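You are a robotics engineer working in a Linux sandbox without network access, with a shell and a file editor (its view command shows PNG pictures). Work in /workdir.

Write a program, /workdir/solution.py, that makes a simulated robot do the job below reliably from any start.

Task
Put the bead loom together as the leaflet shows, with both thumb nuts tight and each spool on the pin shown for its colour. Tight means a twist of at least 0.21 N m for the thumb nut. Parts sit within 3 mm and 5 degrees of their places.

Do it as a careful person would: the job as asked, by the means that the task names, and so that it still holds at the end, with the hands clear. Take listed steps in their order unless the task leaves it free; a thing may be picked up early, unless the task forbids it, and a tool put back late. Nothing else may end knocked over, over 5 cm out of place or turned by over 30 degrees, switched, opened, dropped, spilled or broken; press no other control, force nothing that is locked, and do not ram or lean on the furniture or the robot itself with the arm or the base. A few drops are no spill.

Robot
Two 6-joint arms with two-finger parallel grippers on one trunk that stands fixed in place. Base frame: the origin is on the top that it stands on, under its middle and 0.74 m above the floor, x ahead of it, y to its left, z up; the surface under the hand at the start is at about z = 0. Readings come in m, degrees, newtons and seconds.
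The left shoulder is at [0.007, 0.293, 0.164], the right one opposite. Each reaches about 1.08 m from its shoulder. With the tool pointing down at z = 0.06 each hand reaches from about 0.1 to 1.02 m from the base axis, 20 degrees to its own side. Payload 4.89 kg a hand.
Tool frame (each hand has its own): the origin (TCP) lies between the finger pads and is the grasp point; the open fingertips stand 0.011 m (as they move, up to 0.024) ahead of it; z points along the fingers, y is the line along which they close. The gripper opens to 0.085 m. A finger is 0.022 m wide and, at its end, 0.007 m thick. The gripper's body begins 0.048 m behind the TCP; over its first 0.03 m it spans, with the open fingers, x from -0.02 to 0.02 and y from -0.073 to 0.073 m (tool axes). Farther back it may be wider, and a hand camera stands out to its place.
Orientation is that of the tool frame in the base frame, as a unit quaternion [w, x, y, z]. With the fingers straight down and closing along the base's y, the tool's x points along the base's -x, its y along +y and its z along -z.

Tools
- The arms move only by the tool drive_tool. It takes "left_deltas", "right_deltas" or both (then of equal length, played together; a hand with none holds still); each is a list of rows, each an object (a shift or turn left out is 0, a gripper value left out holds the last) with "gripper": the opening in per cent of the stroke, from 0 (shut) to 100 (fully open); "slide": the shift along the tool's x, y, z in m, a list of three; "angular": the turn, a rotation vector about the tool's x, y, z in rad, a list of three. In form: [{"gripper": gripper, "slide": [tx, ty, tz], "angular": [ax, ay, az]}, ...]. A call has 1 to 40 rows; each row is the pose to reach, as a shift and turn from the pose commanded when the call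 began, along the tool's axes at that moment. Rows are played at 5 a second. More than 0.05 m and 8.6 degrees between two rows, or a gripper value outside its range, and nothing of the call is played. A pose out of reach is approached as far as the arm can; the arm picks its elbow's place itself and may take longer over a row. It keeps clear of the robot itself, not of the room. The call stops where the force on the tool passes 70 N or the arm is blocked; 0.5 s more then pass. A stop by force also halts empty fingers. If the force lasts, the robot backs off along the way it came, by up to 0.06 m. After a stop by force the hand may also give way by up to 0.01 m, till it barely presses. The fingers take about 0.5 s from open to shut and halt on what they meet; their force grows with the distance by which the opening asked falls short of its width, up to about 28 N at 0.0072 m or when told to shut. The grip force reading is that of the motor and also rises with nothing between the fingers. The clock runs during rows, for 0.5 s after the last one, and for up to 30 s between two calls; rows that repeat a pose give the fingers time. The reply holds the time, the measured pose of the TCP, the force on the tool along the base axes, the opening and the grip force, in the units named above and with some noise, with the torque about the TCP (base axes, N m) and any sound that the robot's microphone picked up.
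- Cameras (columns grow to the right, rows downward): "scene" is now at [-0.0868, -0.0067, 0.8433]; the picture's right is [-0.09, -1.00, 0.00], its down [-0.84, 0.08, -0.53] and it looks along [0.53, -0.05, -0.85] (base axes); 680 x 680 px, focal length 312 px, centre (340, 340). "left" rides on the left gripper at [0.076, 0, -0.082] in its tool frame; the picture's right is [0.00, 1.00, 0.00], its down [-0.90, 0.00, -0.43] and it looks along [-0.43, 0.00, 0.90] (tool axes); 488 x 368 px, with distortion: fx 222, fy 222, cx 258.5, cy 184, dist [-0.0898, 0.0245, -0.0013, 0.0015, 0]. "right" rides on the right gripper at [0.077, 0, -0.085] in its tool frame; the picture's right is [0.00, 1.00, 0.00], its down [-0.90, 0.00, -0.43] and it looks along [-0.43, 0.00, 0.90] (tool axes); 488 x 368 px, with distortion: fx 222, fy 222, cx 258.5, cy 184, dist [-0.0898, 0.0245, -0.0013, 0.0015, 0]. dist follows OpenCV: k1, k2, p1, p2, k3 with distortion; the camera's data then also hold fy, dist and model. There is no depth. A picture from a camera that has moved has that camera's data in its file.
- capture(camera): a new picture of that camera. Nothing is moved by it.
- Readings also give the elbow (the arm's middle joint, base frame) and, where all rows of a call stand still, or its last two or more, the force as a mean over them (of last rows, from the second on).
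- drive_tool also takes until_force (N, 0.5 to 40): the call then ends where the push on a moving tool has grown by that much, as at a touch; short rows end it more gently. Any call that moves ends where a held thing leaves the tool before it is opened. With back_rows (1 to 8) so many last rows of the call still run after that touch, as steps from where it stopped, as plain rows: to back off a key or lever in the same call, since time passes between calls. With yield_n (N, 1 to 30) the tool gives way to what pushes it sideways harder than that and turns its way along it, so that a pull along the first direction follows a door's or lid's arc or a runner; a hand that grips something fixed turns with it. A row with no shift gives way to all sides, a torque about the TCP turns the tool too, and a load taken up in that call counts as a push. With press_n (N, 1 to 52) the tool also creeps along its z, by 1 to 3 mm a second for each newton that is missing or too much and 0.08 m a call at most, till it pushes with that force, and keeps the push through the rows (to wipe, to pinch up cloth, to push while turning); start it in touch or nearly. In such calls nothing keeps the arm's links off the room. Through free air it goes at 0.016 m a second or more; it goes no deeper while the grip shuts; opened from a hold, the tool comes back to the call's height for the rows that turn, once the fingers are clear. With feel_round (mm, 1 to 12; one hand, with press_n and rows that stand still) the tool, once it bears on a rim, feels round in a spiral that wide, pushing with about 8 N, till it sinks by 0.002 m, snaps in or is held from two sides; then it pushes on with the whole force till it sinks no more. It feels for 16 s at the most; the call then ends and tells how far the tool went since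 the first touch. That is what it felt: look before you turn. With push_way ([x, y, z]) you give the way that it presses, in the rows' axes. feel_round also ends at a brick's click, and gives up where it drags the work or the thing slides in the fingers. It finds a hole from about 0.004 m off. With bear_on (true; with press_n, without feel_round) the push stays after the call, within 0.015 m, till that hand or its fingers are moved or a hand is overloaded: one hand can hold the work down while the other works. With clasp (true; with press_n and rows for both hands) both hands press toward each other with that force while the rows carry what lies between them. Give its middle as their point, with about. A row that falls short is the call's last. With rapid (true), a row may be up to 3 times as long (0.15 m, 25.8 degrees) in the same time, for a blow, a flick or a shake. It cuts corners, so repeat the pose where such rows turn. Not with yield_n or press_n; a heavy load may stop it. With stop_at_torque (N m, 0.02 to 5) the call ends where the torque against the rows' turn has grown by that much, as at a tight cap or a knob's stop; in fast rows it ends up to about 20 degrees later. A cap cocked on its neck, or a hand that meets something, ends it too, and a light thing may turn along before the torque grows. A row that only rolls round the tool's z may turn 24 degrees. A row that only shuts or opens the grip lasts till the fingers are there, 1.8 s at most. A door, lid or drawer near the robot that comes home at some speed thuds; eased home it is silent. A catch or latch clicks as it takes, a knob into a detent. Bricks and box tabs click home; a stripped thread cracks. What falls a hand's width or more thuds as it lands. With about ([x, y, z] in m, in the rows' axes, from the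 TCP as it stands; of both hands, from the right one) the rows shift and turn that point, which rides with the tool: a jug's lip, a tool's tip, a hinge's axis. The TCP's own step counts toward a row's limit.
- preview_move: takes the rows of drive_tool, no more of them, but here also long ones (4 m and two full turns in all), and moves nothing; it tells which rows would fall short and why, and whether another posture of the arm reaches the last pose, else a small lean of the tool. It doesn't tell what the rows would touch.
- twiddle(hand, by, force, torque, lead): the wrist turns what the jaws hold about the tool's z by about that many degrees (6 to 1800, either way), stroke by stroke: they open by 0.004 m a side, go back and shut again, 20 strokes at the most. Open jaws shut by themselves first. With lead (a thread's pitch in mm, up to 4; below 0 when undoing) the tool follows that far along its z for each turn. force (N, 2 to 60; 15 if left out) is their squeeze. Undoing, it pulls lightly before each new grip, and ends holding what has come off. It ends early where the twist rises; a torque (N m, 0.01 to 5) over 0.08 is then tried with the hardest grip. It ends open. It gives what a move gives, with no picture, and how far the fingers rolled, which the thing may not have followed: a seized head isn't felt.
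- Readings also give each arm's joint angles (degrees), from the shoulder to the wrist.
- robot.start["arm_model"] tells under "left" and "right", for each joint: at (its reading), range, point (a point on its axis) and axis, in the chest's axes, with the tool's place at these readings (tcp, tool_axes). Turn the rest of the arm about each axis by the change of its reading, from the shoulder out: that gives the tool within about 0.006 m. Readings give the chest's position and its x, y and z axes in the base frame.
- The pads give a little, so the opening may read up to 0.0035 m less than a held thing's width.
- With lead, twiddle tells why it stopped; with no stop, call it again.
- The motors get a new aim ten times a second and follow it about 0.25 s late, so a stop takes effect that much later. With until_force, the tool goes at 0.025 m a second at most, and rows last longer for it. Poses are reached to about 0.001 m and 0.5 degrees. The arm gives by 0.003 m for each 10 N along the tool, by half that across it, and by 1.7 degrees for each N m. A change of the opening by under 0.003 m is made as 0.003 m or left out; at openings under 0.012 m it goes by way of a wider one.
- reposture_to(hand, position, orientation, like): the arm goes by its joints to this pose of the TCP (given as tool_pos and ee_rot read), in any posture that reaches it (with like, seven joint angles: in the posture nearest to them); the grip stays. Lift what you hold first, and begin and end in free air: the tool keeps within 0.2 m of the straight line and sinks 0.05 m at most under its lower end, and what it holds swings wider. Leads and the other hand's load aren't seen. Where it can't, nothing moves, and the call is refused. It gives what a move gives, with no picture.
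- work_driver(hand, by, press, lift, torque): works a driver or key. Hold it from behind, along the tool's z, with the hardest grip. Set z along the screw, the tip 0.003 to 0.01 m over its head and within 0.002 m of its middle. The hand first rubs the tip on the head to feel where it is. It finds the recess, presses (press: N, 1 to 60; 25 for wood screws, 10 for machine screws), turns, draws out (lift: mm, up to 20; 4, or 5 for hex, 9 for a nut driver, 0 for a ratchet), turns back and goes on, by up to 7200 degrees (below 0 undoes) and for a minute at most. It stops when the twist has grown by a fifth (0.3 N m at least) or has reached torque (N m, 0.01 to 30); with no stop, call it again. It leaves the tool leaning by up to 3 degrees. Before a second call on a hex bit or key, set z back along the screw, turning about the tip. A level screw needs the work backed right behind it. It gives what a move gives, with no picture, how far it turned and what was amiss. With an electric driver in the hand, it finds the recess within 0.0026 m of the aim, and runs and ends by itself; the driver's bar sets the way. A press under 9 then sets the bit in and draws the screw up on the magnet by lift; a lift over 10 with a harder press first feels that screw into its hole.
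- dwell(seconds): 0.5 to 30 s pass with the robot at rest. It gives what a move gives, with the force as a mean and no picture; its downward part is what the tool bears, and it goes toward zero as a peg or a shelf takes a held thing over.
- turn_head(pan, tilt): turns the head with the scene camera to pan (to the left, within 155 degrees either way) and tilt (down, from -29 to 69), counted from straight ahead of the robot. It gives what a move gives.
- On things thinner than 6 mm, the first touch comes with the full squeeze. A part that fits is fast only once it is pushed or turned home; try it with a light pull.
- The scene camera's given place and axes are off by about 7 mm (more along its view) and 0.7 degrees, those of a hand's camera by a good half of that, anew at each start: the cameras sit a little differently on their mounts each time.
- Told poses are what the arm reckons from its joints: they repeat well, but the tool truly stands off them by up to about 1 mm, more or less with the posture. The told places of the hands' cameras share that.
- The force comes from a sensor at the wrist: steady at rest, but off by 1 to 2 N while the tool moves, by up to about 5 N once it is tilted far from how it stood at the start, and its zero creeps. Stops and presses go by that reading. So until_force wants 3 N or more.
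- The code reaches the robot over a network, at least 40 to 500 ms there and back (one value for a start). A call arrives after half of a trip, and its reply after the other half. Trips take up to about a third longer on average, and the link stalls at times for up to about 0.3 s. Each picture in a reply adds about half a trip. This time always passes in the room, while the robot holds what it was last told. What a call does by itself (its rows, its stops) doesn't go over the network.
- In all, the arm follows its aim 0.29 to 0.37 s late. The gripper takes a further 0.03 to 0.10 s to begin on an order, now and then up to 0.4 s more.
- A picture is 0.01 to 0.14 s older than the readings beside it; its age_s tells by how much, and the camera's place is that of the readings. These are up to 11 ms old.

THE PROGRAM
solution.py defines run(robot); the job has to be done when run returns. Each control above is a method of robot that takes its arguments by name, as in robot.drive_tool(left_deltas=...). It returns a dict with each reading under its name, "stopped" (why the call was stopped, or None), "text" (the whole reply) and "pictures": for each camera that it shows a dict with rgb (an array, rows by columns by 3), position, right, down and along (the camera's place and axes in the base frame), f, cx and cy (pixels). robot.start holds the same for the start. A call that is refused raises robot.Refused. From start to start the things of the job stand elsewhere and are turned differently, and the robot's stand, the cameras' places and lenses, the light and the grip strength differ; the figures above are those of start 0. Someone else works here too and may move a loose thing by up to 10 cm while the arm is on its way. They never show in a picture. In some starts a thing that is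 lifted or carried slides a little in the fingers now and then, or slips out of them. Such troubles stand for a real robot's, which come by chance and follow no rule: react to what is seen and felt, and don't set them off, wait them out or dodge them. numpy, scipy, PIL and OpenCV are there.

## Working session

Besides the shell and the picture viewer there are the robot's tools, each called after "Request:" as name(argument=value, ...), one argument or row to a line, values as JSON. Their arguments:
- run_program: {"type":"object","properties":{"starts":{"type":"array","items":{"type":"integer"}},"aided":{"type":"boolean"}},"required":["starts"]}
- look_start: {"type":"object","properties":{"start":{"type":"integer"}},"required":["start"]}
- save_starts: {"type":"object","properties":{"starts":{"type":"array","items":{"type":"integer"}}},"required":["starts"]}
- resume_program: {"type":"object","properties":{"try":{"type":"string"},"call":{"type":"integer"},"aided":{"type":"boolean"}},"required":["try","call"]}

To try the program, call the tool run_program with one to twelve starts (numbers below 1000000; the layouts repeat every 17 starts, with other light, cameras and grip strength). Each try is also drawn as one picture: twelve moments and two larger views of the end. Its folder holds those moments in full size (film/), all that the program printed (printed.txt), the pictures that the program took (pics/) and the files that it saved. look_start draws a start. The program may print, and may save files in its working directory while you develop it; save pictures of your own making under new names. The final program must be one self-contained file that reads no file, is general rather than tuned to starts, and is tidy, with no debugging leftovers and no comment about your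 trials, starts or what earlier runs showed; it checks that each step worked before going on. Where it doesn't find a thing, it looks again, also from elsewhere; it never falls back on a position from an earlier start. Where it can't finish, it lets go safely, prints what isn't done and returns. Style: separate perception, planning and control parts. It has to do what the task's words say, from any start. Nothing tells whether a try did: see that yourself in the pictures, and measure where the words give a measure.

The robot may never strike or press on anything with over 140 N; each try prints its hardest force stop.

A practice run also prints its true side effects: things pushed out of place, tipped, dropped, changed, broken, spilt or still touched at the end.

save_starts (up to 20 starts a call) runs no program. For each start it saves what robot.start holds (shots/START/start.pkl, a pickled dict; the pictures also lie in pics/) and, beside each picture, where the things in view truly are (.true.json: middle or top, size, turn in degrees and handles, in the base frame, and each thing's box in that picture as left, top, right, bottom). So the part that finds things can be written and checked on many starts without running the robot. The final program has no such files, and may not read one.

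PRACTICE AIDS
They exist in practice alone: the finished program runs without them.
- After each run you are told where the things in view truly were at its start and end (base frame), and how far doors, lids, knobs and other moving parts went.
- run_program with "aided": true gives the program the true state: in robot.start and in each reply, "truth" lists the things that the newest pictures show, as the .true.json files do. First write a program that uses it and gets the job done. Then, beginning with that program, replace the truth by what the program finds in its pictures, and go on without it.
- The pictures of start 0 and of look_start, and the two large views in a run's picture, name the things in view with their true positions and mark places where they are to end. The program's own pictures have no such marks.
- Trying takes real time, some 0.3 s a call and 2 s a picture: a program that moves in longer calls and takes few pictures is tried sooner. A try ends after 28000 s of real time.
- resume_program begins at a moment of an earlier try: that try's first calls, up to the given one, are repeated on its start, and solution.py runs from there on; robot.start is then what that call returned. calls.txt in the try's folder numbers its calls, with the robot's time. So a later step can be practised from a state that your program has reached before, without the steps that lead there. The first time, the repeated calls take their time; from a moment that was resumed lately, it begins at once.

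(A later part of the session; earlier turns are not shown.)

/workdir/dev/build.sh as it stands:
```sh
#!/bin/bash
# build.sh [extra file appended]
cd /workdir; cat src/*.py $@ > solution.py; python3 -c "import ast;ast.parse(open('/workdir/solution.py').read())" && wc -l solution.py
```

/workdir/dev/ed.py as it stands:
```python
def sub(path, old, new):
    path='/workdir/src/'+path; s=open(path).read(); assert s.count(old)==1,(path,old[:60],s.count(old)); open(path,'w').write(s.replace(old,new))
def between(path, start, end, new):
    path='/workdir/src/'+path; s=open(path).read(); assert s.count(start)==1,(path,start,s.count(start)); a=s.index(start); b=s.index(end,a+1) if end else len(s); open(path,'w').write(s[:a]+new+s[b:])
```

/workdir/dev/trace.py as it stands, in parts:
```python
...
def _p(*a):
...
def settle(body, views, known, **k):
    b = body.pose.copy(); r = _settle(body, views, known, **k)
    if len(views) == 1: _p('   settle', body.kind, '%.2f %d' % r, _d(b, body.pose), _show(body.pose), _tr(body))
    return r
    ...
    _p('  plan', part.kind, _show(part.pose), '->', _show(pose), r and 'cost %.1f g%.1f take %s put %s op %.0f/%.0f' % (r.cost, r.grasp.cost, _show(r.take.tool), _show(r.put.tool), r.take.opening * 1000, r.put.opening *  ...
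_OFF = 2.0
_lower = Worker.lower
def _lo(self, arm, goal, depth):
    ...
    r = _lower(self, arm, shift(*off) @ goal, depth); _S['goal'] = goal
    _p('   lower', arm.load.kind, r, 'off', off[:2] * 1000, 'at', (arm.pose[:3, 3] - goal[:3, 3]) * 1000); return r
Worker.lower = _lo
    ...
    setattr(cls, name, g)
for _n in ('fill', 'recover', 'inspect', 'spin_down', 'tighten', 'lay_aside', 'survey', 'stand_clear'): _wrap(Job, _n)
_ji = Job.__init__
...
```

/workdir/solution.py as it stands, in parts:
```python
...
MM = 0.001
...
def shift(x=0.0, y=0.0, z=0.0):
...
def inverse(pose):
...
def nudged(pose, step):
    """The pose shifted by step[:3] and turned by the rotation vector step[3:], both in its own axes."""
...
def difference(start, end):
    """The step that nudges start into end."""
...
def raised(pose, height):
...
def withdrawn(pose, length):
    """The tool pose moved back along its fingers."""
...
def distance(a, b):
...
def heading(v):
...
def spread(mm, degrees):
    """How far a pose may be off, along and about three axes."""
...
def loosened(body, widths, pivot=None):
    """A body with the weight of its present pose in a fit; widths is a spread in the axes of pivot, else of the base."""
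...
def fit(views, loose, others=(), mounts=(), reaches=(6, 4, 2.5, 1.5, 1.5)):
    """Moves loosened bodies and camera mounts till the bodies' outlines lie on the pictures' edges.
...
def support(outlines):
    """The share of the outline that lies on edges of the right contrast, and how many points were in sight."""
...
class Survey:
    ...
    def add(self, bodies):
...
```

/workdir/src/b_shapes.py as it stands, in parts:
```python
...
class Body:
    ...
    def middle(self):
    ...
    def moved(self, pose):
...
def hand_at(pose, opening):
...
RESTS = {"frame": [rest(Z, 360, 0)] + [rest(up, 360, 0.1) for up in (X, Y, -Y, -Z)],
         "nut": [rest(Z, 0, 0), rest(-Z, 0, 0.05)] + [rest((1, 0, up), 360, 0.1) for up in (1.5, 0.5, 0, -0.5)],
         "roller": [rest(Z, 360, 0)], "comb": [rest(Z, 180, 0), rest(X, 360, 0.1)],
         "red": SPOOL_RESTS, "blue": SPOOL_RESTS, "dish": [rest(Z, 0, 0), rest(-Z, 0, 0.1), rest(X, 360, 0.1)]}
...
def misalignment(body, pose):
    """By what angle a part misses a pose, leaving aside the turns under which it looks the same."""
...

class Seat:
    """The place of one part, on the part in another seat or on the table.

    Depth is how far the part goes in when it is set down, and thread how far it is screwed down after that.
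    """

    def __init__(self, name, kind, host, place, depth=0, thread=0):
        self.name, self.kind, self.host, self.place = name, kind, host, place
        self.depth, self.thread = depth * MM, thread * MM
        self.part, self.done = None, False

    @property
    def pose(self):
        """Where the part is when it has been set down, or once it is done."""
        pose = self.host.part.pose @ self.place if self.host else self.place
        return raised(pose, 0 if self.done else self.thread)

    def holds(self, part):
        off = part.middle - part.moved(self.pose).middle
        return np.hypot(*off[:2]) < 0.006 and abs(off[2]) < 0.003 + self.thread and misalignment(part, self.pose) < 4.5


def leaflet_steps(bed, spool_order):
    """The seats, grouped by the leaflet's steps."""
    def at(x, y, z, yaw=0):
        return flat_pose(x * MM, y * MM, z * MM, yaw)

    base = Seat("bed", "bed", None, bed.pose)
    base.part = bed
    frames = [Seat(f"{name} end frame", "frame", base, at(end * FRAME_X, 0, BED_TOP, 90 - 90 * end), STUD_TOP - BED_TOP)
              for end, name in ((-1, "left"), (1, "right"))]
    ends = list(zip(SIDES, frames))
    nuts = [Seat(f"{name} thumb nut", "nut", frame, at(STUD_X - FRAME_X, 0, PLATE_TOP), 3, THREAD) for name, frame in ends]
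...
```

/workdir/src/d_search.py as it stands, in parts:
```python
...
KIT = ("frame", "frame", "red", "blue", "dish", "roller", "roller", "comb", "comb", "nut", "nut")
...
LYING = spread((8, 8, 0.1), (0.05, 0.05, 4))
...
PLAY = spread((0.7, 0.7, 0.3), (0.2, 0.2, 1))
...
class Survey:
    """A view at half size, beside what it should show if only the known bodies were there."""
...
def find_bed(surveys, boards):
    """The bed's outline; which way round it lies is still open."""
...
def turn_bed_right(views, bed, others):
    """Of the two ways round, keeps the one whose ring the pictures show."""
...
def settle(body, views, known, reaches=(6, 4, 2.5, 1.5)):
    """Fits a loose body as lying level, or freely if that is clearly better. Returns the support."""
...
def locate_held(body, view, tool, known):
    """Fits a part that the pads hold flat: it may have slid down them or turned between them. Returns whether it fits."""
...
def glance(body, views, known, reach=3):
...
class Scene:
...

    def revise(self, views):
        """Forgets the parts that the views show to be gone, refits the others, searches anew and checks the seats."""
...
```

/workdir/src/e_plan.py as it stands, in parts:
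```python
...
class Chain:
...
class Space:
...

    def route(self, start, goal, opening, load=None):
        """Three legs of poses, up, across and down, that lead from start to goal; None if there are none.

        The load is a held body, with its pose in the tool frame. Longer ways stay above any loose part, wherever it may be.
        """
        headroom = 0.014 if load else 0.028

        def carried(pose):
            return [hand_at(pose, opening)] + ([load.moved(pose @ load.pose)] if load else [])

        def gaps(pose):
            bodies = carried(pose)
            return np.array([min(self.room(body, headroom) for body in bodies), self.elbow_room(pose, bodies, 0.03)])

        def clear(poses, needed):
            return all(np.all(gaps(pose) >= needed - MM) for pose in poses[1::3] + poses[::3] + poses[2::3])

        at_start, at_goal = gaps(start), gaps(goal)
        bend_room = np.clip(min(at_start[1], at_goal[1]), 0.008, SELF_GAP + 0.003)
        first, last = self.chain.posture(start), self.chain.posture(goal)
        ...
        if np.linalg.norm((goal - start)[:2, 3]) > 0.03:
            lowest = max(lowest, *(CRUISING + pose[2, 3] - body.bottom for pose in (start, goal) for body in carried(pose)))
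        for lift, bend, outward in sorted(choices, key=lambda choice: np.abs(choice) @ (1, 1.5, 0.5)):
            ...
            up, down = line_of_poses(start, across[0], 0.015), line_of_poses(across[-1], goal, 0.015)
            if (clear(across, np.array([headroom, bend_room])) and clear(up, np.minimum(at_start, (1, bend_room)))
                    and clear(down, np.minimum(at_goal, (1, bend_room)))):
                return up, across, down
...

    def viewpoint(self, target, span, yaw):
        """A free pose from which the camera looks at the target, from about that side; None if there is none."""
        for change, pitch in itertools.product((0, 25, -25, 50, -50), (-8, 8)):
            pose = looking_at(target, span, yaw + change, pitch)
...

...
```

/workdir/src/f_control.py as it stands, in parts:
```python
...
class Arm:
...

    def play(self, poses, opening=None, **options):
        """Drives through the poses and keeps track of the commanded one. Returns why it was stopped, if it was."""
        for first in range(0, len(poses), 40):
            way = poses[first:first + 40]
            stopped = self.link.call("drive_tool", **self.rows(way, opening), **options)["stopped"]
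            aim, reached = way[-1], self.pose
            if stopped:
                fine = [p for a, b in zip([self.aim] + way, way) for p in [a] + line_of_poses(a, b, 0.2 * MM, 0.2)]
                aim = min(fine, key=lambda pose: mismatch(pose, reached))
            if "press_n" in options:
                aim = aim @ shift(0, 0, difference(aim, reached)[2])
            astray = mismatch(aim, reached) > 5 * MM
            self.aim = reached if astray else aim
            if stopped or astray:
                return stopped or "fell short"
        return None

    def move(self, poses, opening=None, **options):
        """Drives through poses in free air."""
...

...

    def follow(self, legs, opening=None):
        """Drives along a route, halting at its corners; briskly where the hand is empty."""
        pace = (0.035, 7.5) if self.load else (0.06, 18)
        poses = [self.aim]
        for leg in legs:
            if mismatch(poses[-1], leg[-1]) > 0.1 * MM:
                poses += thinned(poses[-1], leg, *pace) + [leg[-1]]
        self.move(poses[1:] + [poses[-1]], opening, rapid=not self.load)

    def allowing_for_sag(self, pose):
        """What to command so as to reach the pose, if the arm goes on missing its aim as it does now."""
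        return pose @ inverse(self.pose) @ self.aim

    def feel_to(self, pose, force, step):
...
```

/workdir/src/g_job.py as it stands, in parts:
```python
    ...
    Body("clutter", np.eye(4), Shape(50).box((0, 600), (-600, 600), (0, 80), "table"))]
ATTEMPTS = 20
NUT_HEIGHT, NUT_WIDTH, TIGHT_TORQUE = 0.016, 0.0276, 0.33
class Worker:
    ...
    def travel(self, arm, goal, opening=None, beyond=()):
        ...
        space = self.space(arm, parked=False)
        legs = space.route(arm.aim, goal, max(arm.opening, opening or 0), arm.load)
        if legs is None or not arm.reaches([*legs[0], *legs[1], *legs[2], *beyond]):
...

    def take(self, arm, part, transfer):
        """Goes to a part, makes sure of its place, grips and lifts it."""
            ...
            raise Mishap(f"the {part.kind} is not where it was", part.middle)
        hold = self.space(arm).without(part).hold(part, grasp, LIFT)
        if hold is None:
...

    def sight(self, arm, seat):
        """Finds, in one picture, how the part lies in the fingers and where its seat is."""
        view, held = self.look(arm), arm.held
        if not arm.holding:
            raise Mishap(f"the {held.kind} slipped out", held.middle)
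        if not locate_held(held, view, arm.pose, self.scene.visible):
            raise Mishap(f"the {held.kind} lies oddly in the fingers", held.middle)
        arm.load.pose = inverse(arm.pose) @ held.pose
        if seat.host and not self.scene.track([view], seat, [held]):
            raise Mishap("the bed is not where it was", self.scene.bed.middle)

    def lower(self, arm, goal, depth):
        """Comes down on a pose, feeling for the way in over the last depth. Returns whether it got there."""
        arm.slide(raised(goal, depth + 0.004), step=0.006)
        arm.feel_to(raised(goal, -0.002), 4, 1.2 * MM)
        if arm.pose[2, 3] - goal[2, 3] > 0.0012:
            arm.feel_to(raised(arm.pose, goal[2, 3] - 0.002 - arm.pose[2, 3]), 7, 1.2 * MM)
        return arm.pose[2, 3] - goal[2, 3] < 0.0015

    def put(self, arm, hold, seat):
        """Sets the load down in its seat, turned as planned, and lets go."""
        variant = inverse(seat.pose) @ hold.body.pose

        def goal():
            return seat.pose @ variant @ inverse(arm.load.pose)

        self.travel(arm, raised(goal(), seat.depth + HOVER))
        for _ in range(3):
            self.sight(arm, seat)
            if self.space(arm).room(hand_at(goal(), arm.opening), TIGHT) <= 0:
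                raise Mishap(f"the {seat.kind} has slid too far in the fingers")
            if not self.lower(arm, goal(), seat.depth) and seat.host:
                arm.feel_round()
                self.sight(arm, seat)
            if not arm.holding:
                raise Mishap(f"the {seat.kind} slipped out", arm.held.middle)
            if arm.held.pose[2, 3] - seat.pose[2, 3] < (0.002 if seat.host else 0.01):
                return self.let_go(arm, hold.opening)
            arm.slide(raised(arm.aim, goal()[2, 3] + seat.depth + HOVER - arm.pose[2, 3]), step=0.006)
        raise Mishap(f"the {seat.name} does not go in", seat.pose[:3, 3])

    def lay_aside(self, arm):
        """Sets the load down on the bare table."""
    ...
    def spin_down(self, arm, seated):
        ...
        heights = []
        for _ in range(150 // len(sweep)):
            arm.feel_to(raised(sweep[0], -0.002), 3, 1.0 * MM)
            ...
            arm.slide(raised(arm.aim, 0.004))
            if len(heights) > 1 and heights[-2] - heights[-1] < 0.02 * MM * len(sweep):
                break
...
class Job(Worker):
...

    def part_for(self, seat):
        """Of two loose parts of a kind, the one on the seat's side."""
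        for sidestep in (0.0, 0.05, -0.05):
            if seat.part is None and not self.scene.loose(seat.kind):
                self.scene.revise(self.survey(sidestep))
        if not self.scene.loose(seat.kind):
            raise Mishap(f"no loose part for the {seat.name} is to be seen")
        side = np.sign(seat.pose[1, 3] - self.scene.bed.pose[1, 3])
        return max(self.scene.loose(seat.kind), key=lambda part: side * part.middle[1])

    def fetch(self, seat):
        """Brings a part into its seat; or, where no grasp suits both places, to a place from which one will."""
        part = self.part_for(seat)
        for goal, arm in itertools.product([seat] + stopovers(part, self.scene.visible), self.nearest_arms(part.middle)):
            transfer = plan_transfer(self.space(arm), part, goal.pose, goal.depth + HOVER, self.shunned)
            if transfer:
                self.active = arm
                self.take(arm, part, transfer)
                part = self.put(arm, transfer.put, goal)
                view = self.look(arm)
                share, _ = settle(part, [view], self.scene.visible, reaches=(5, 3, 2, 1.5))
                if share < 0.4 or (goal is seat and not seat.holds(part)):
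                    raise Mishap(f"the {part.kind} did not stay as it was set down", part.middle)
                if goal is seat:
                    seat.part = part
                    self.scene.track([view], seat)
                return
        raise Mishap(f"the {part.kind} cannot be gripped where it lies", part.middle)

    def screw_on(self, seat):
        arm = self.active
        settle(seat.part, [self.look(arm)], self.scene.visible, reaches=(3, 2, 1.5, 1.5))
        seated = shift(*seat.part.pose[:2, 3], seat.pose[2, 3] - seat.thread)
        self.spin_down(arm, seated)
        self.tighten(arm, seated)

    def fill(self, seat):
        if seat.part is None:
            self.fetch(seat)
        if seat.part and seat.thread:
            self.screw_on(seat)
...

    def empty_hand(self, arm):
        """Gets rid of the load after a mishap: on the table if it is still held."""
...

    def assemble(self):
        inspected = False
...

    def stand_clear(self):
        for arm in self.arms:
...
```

```bash
cd /workdir; python3 - <<'E'
exec(open('/workdir/dev/ed.py').read())
between('b_shapes.py','class Seat:','def leaflet_steps','''class Seat:
    """The place of one part, on the part in another seat or on the table.

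    Depth is how far the part goes in when it is set down, and thread how far it is screwed down after that.
    A part that comes to rest no more than the slack short of its depth has found the way in.
    """

    def __init__(self, name, kind, host, place, depth=0, thread=0):
        self.name, self.kind, self.host, self.place = name, kind, host, place
        self.depth, self.thread = depth * MM, thread * MM
        self.slack = np.clip(self.depth / 2, 0.002, 0.008) if host else 0.012
        self.part, self.tight, self.tries = None, False, 0

    @property
    def done(self):
        return self.part is not None and (self.tight or not self.thread)

    @property
    def pose(self):
        """Where the part is when it has been set down, or once it is tight."""
        pose = self.host.part.pose @ self.place if self.host else self.place
        return raised(pose, 0 if self.tight else self.thread)

    def offset(self, part):
        return part.middle - part.moved(self.pose).middle

    def holds(self, part):
        off = self.offset(part)
        return np.hypot(*off[:2]) < 0.006 and abs(off[2]) < 0.003 + self.thread and misalignment(part, self.pose) < 4.5


''')
between('d_search.py','    def revise(self, views):',None,'''    def confirm(self, part, views):
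        """Refits a loose part, and lets the last view have the last word. Returns whether the part is there."""
        trial, others = part.moved(part.pose), [body for body in self.visible if body is not part]
        share, count = settle(trial, views, others, reaches=(10, 6, 3, 1.5))
        last, _ = support(fit(views[-1:], [loosened(trial, PLAY)], others, reaches=(2, 1.5)))
        there = share > 0.45 and count > 30 and last > 0.28
        if there:
            part.pose = trial.pose
        return there

    def sits(self, part, seat, views, least=0.45):
        """Whether the views show the part in the seat, with at least that support; None if they hardly show the place."""
        trial = part.moved(seat.pose)
        share, count = settle(trial, views, [body for body in self.visible if body is not part], reaches=(5, 3, 2, 1.5))
        return bool(share > least and seat.holds(trial)) if count > 40 else None

    def refind_bed(self, views):
        share, count = glance(self.bed, views, self.visible)
        if count > 100 and share < 0.45:
            self.bed.pose = find_bed([Survey(view, [self.leaflet]) for view in views], self.boards).pose
            fit(views, [loosened(self.bed, LYING)], self.boards, reaches=(12, 10, 6, 4))
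            turn_bed_right(views, self.bed, self.boards)
        fit(views, [loosened(self.bed, LYING)], self.visible)
        self.reseat()

    def fill_seats(self, views):
        """Finds out which of the parts that count as loose are in fact seated."""
        for seat in self.seats:
            if seat.part is None and seat.host.part:
                near = [part for part in self.loose(seat.kind) if np.linalg.norm(seat.offset(part)) < 0.02]
                seat.part = next((part for part in near if self.sits(part, seat, views)), None)
        self.reseat()

    def revise(self, views):
        """Checks the seats, forgets the loose parts that the views show to be gone, refits the others and searches anew."""
        self.refind_bed(views)
        for seat in self.seats:
            fastened = seat.tight or any(other.part for other in self.seats if other.host is seat)
            if seat.part and not fastened and self.sits(seat.part, seat, views, 0.3) is False:
                seat.part = None
        self.fill_seats(views)
        for part in [part for kind in RESTS for part in self.loose(kind)]:
            share, count = glance(part, views, self.visible)
            if count > 60 and share < 0.42:
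                self.parts.remove(part)
            elif count > 60:
                settle(part, views, self.visible, reaches=(5, 3, 2, 1.5))
        self.search(views)
        self.fill_seats(views)
''')
sub('e_plan.py','''    def route(self, start, goal, opening, load=None):
        """Three legs of poses, up, across and down, that lead from start to goal; None if there are none.

        The load is a held body, with its pose in the tool frame. Longer ways stay above any loose part, wherever it may be.
        """
        headroom = 0.014 if load else 0.028

        def carried(pose):
            return [hand_at(pose, opening)] + ([load.moved(pose @ load.pose)] if load else [])

        def gaps(pose):
            bodies = carried(pose)
            return np.array([min(self.room(body, headroom) for body in bodies), self.elbow_room(pose, bodies, 0.03)])

        def clear(poses, needed):
            return all(np.all(gaps(pose) >= needed - MM) for pose in poses[1::3] + poses[::3] + poses[2::3])

        at_start, at_goal = gaps(start), gaps(goal)
''','''    def route(self, start, goal, openings, load=None):
        """Three legs of poses, up, across and down, that lead from start to goal; None if there are none.

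        The opening changes on the way across. The load is a held body, with its pose in the tool frame.
        Longer ways stay above any loose part, wherever it may be.
        """
        headroom, widest = 0.014 if load else 0.028, max(openings)

        def carried(pose, opening):
            return [hand_at(pose, opening)] + ([load.moved(pose @ load.pose)] if load else [])

        def gaps(pose, opening):
            bodies = carried(pose, opening)
            return np.array([min(self.room(body, headroom) for body in bodies), self.elbow_room(pose, bodies, 0.03)])

        def clear(poses, opening, needed):
            return all(np.all(gaps(pose, opening) >= needed - MM) for pose in poses[1::3] + poses[::3] + poses[2::3])

        at_start, at_goal = gaps(start, openings[0]), gaps(goal, openings[1])
''')
sub('e_plan.py','''            lowest = max(lowest, *(CRUISING + pose[2, 3] - body.bottom for pose in (start, goal) for body in carried(pose)))''',
'''            lowest = max(lowest, *(CRUISING + pose[2, 3] - body.bottom for pose in (start, goal) for body in carried(pose, widest)))''')
sub('e_plan.py','''            if (clear(across, np.array([headroom, bend_room])) and clear(up, np.minimum(at_start, (1, bend_room)))
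                    and clear(down, np.minimum(at_goal, (1, bend_room)))):''',
'''            if (clear(across, widest, np.array([headroom, bend_room])) and clear(up, openings[0], np.minimum(at_start, (1, bend_room)))
                    and clear(down, openings[1], np.minimum(at_goal, (1, bend_room)))):''')
sub('e_plan.py','''    def viewpoint(self, target, span, yaw):
        """A free pose from which the camera looks at the target, from about that side; None if there is none."""
        for change, pitch in itertools.product((0, 25, -25, 50, -50), (-8, 8)):''','''    def viewpoint(self, target, span, yaw, pitches=(-8, 8)):
        """A free pose from which the camera looks at the target, from about that side; None if there is none."""
        for change, pitch in itertools.product((0, 25, -25, 50, -50), pitches):''')
between('f_control.py','    def play(self','    def move(self','''    def play(self, poses, opening=None, **options):
        """Drives through the poses and keeps track of the commanded one. Returns why it was stopped, if it was."""
        for first in range(0, len(poses), 40):
            way = poses[first:first + 40]
            stopped = self.link.call("drive_tool", **self.rows(way, opening), **options)["stopped"]
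            aim, reached = way[-1], self.pose
            if stopped:
                fine = [p for a, b in zip([self.aim] + way, way) for p in [a] + line_of_poses(a, b, 0.2 * MM, 0.2)]
                aim = min(fine, key=lambda pose: mismatch(pose, reached))
            if "press_n" in options:
                aim = aim @ shift(0, 0, difference(aim, reached)[2])
            astray = mismatch(aim, reached) > 12 * MM
            self.aim = reached if astray else nudged(aim, 0.5 * difference(aim, reached))
            if stopped or astray:
                return stopped or "fell short"
        return None

''')
between('f_control.py','    def follow(self','    def allowing_for_sag','''    def follow(self, legs, opening=None):
        """Drives along a route, halting at its corners; briskly where the hand is empty. The fingers open only once it is up."""
        if opening and opening > self.opening + 0.003 and distance(self.aim, legs[0][-1]) > 0.005:
            self.follow(legs[:1])
            legs = legs[1:]
        pace = (0.035, 7.5) if self.load else (0.06, 18)
        poses = [self.aim]
        for leg in legs:
            if mismatch(poses[-1], leg[-1]) > 0.1 * MM:
                poses += thinned(poses[-1], leg, *pace) + [leg[-1]]
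        self.move(poses[1:] + [poses[-1]], opening, rapid=not self.load)

''')
sub('g_job.py','max(arm.opening, opening or 0), arm.load)','(arm.opening, arm.opening if opening is None else opening), arm.load)')
sub('g_job.py','ATTEMPTS = 20','ROUNDS, TRIES = 60, 8')
between('g_job.py','    def take(self','        hold = self.space(arm).without(part).hold','''    def look_across(self, arm, part, tool):
        """A close picture of a part from the side that the tool's own camera misses, if there is room for one."""
        space, yaw, spin = self.space(arm), heading(tool[:3, 1]), arm.chain.posture(tool)[5]
        poses = [pose for pose in (space.viewpoint(part.middle, 0.22, yaw + half, (10, -5)) for half in (0, 180)) if pose is not None]
        return self.look_from(arm, sorted(poses, key=lambda pose: abs(arm.chain.posture(pose)[5] - spin / 2))[:1])

    def take(self, arm, part, transfer):
        """Goes to a part, makes sure of its place, grips and lifts it."""
        grasp, hold = transfer.grasp, transfer.take
        part.pose = hold.body.pose
        self.shunned.append(hold.tool)
        views = self.look_across(arm, part, hold.tool)
        share, count = glance(part, views, self.scene.visible, 4)
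        if share < 0.3 and count > 60:
            raise Mishap(f"the {part.kind} is not where it was", part.middle)
        self.travel(arm, withdrawn(hold.tool, STANDOFF), hold.opening, beyond=[hold.tool, raised(hold.tool, LIFT)])
        if not self.scene.confirm(part, views + [self.look(arm)]):
            raise Mishap(f"the {part.kind} is not where it was", part.middle)
''')
between('g_job.py','    def sight(self','    def lay_aside','''    def sight(self, arm, seat):
        """Finds, in one picture, where the seat is and how the part lies in the fingers; a comb shows only its edge there."""
        view, held = self.look(arm), arm.held
        if not arm.holding:
            raise Mishap(f"the {held.kind} slipped out", held.middle)
        if held.kind != "comb" and not locate_held(held, view, arm.pose, self.scene.visible):
            raise Mishap(f"the {held.kind} lies oddly in the fingers", held.middle)
        arm.load.pose = inverse(arm.pose) @ held.pose
        if seat.host and not self.scene.track([view], seat, [held]):
            raise Mishap("the bed is not where it was", self.scene.bed.middle)

    def lower(self, arm, goal, depth):
        """Comes down on a pose, feeling for the way in over the last depth. Returns by how much it stays too high."""
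        arm.slide(arm.allowing_for_sag(raised(goal, depth + 0.012)), step=0.006)
        arm.feel_to(raised(goal, -0.005), 4, 1.2 * MM)
        if arm.pose[2, 3] - goal[2, 3] > 0.0012:
            arm.feel_to(raised(arm.pose, goal[2, 3] - 0.002 - arm.pose[2, 3]), 7, 1.2 * MM)
        return arm.pose[2, 3] - goal[2, 3]

    def put(self, arm, hold, seat):
        """Sets the load down in its seat, turned as planned, and lets go."""
        variant = inverse(seat.pose) @ hold.body.pose

        def goal():
            return seat.pose @ variant @ inverse(arm.load.pose)

        self.travel(arm, raised(goal(), seat.depth + HOVER))
        for _ in range(3):
            self.sight(arm, seat)
            if self.space(arm).room(hand_at(goal(), arm.opening), TIGHT) <= 0:
                raise Mishap(f"the {seat.kind} has slid too far in the fingers")
            if self.lower(arm, goal(), seat.depth) > seat.slack and seat.host:
                arm.feel_round()
                self.sight(arm, seat)
            if not arm.holding:
                raise Mishap(f"the {seat.kind} slipped out", arm.held.middle)
            if seat.offset(arm.held)[2] < seat.slack:
                return self.let_go(arm, hold.opening)
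            arm.slide(raised(arm.aim, goal()[2, 3] + seat.depth + HOVER - arm.pose[2, 3]), step=0.006)
        raise Mishap(f"the {seat.name} does not go in", seat.pose[:3, 3])

''')
sub('g_job.py','if len(heights) > 1 and heights[-2] - heights[-1] < 0.02 * MM * len(sweep):','if len(heights) > 2 and heights[-3] - heights[-1] < 0.035 * MM * len(sweep):')
sub('g_job.py','for _ in range(150 // len(sweep)):','for _ in range(180 // len(sweep)):')
between('g_job.py','    def part_for(self','    def empty_hand','''    def part_for(self, seat):
        """Of the loose parts of the seat's kind, the one on its side; looks all over if there is none."""
        for sidestep in (0.0, 0.05, -0.05):
            if seat.part is None and not self.scene.loose(seat.kind):
                self.scene.revise(self.survey(sidestep))
        side = np.sign(seat.pose[1, 3] - self.scene.bed.pose[1, 3])
        return max(self.scene.loose(seat.kind), key=lambda part: side * part.middle[1], default=None)

    def fetch(self, part, seat):
        """Brings a part into its seat; or, where no grasp suits both places, to a place from which one will."""
        for goal, arm in itertools.product([seat] + stopovers(part, self.scene.visible), self.nearest_arms(part.middle)):
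            transfer = plan_transfer(self.space(arm), part, goal.pose, goal.depth + HOVER, self.shunned)
            if transfer:
                self.active = arm
                self.take(arm, part, transfer)
                part = self.put(arm, transfer.put, goal)
                if goal is seat:
                    self.check(arm, part, seat)
                return
        raise Mishap(f"the {part.kind} cannot be gripped where it lies", part.middle)

    def check(self, arm, part, seat):
        """Makes sure from two sides that a part which was just let go sits in its seat."""
        views = [self.look(arm)] + self.look_across(arm, part, arm.pose)
        self.scene.track(views, seat)
        if not self.scene.sits(part, seat, views):
            raise Mishap(f"the {part.kind} did not stay as it was set down", part.middle)
        seat.part = part
        self.scene.reseat()

    def screw_on(self, seat):
        arm, nut = self.active, seat.part
        for step, height in ((self.spin_down, 0.0), (self.tighten, -seat.thread)):
            nut.pose = raised(seat.pose, height)
            fit([self.look(arm)], [loosened(nut, spread((2, 2, 1), 0.1))], self.scene.visible, reaches=(5, 3, 2, 1.5))
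            step(arm, shift(*nut.pose[:2, 3], seat.pose[2, 3] - seat.thread))
        seat.tight = True
        self.scene.reseat()

    def fill(self, seat):
        seat.tries += 1
        part = self.part_for(seat)
        if seat.part is None and part is None:
            seat.tries = TRIES
        elif seat.part is None:
            self.fetch(part, seat)
        if seat.part and seat.thread:
            self.screw_on(seat)

''')
between('g_job.py','    def assemble(self','    def stand_clear','''    def next_seat(self):
        """Of the first step that is still open, the seat that is handiest for the arm in use; None if none is left."""
        def handiness(seat):
            parts = self.scene.loose(seat.kind) if KIT.count(seat.kind) == 1 else []
            return self.active.outward * (parts[0].middle[1] if parts else seat.pose[1, 3])

        for step in self.scene.steps:
            seats = [seat for seat in step if not seat.done and seat.tries < TRIES and seat.host.part]
            if seats:
                return max(seats, key=handiness)
        return None

    def assemble(self):
        inspected = False
        for _ in range(ROUNDS):
            seat = self.next_seat()
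            if seat is None and inspected:
                return
            inspected = seat is None
            try:
                if seat:
                    self.fill(seat)
                else:
                    self.inspect()
            except Mishap as mishap:
                self.recover(mishap)

''')
s=open('/workdir/dev/trace.py').read()
s=s.replace('_OFF = 2.0','_OFF = 0.0').replace("if len(views) == 1: _p('   settle'","if len(views) <= 2 or k: _p('   settle%d' % len(views)")
s=s.replace("_p('   lower', arm.load.kind, r, 'off', off[:2] * 1000, 'at'","_p('   lower', arm.load.kind, 'at'")
s=s.replace("'stand_clear'): _wrap","'stand_clear', 'check'): _wrap")
open('/workdir/dev/trace.py','w').write(s)
E
dev/build.sh dev/trace.py; python3 -m pyflakes solution.py 2>&1 | head
```

```text
2012 solution.py
python3.13: No module named pyflakes
```

```bash
cd /workdir; python3 - <<'E'
exec(open('/workdir/dev/ed.py').read())
between('g_job.py','    def screw_on(self','    def fill(self','''    def screw_on(self, seat):
        arm, nut = self.active, seat.part.moved(raised(seat.pose, -seat.thread))
        self.spin_down(arm, nut.pose)
        others = [body for body in self.scene.visible if body is not seat.part]
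        fit([self.look(arm)], [loosened(nut, spread((2, 2, 1), 0.1))], others, reaches=(6, 4, 2, 1.5))
        self.tighten(arm, shift(*nut.pose[:2, 3], seat.pose[2, 3] - seat.thread))
        seat.tight = True
        self.scene.reseat()

''')
E
dev/build.sh dev/trace.py; cat > dev/names.py <<'E'
import ast,builtins,sys,symtable
src=open('/workdir/solution.py').read(); top=symtable.symtable(src,'s','exec')
defined={s.get_name() for s in top.get_symbols() if s.is_assigned() or s.is_imported() or s.is_namespace()}|set(dir(builtins))
used=set()
def walk(t):
    for s in t.get_symbols():
        if s.is_referenced() and (t is top or s.is_global()):
            used.add(s.get_name())
            if s.get_name() not in defined: print('undefined',s.get_name(),'in',t.get_name())
    for c in t.get_children(): walk(c)
walk(top)
print('unused',sorted(n for n in defined-used-set(dir(builtins)) if not n.startswith('_')))
tree=ast.parse(src); attrs={n.attr for n in ast.walk(tree) if isinstance(n,ast.Attribute)}
print('unused methods',[f.name for c in tree.body if isinstance(c,ast.ClassDef) for f in c.body if isinstance(f,ast.FunctionDef) and f.name not in attrs and not f.name.startswith('__')])
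E
python3 dev/names.py
```

```text
2012 solution.py
unused ['wrap']
unused methods []
```

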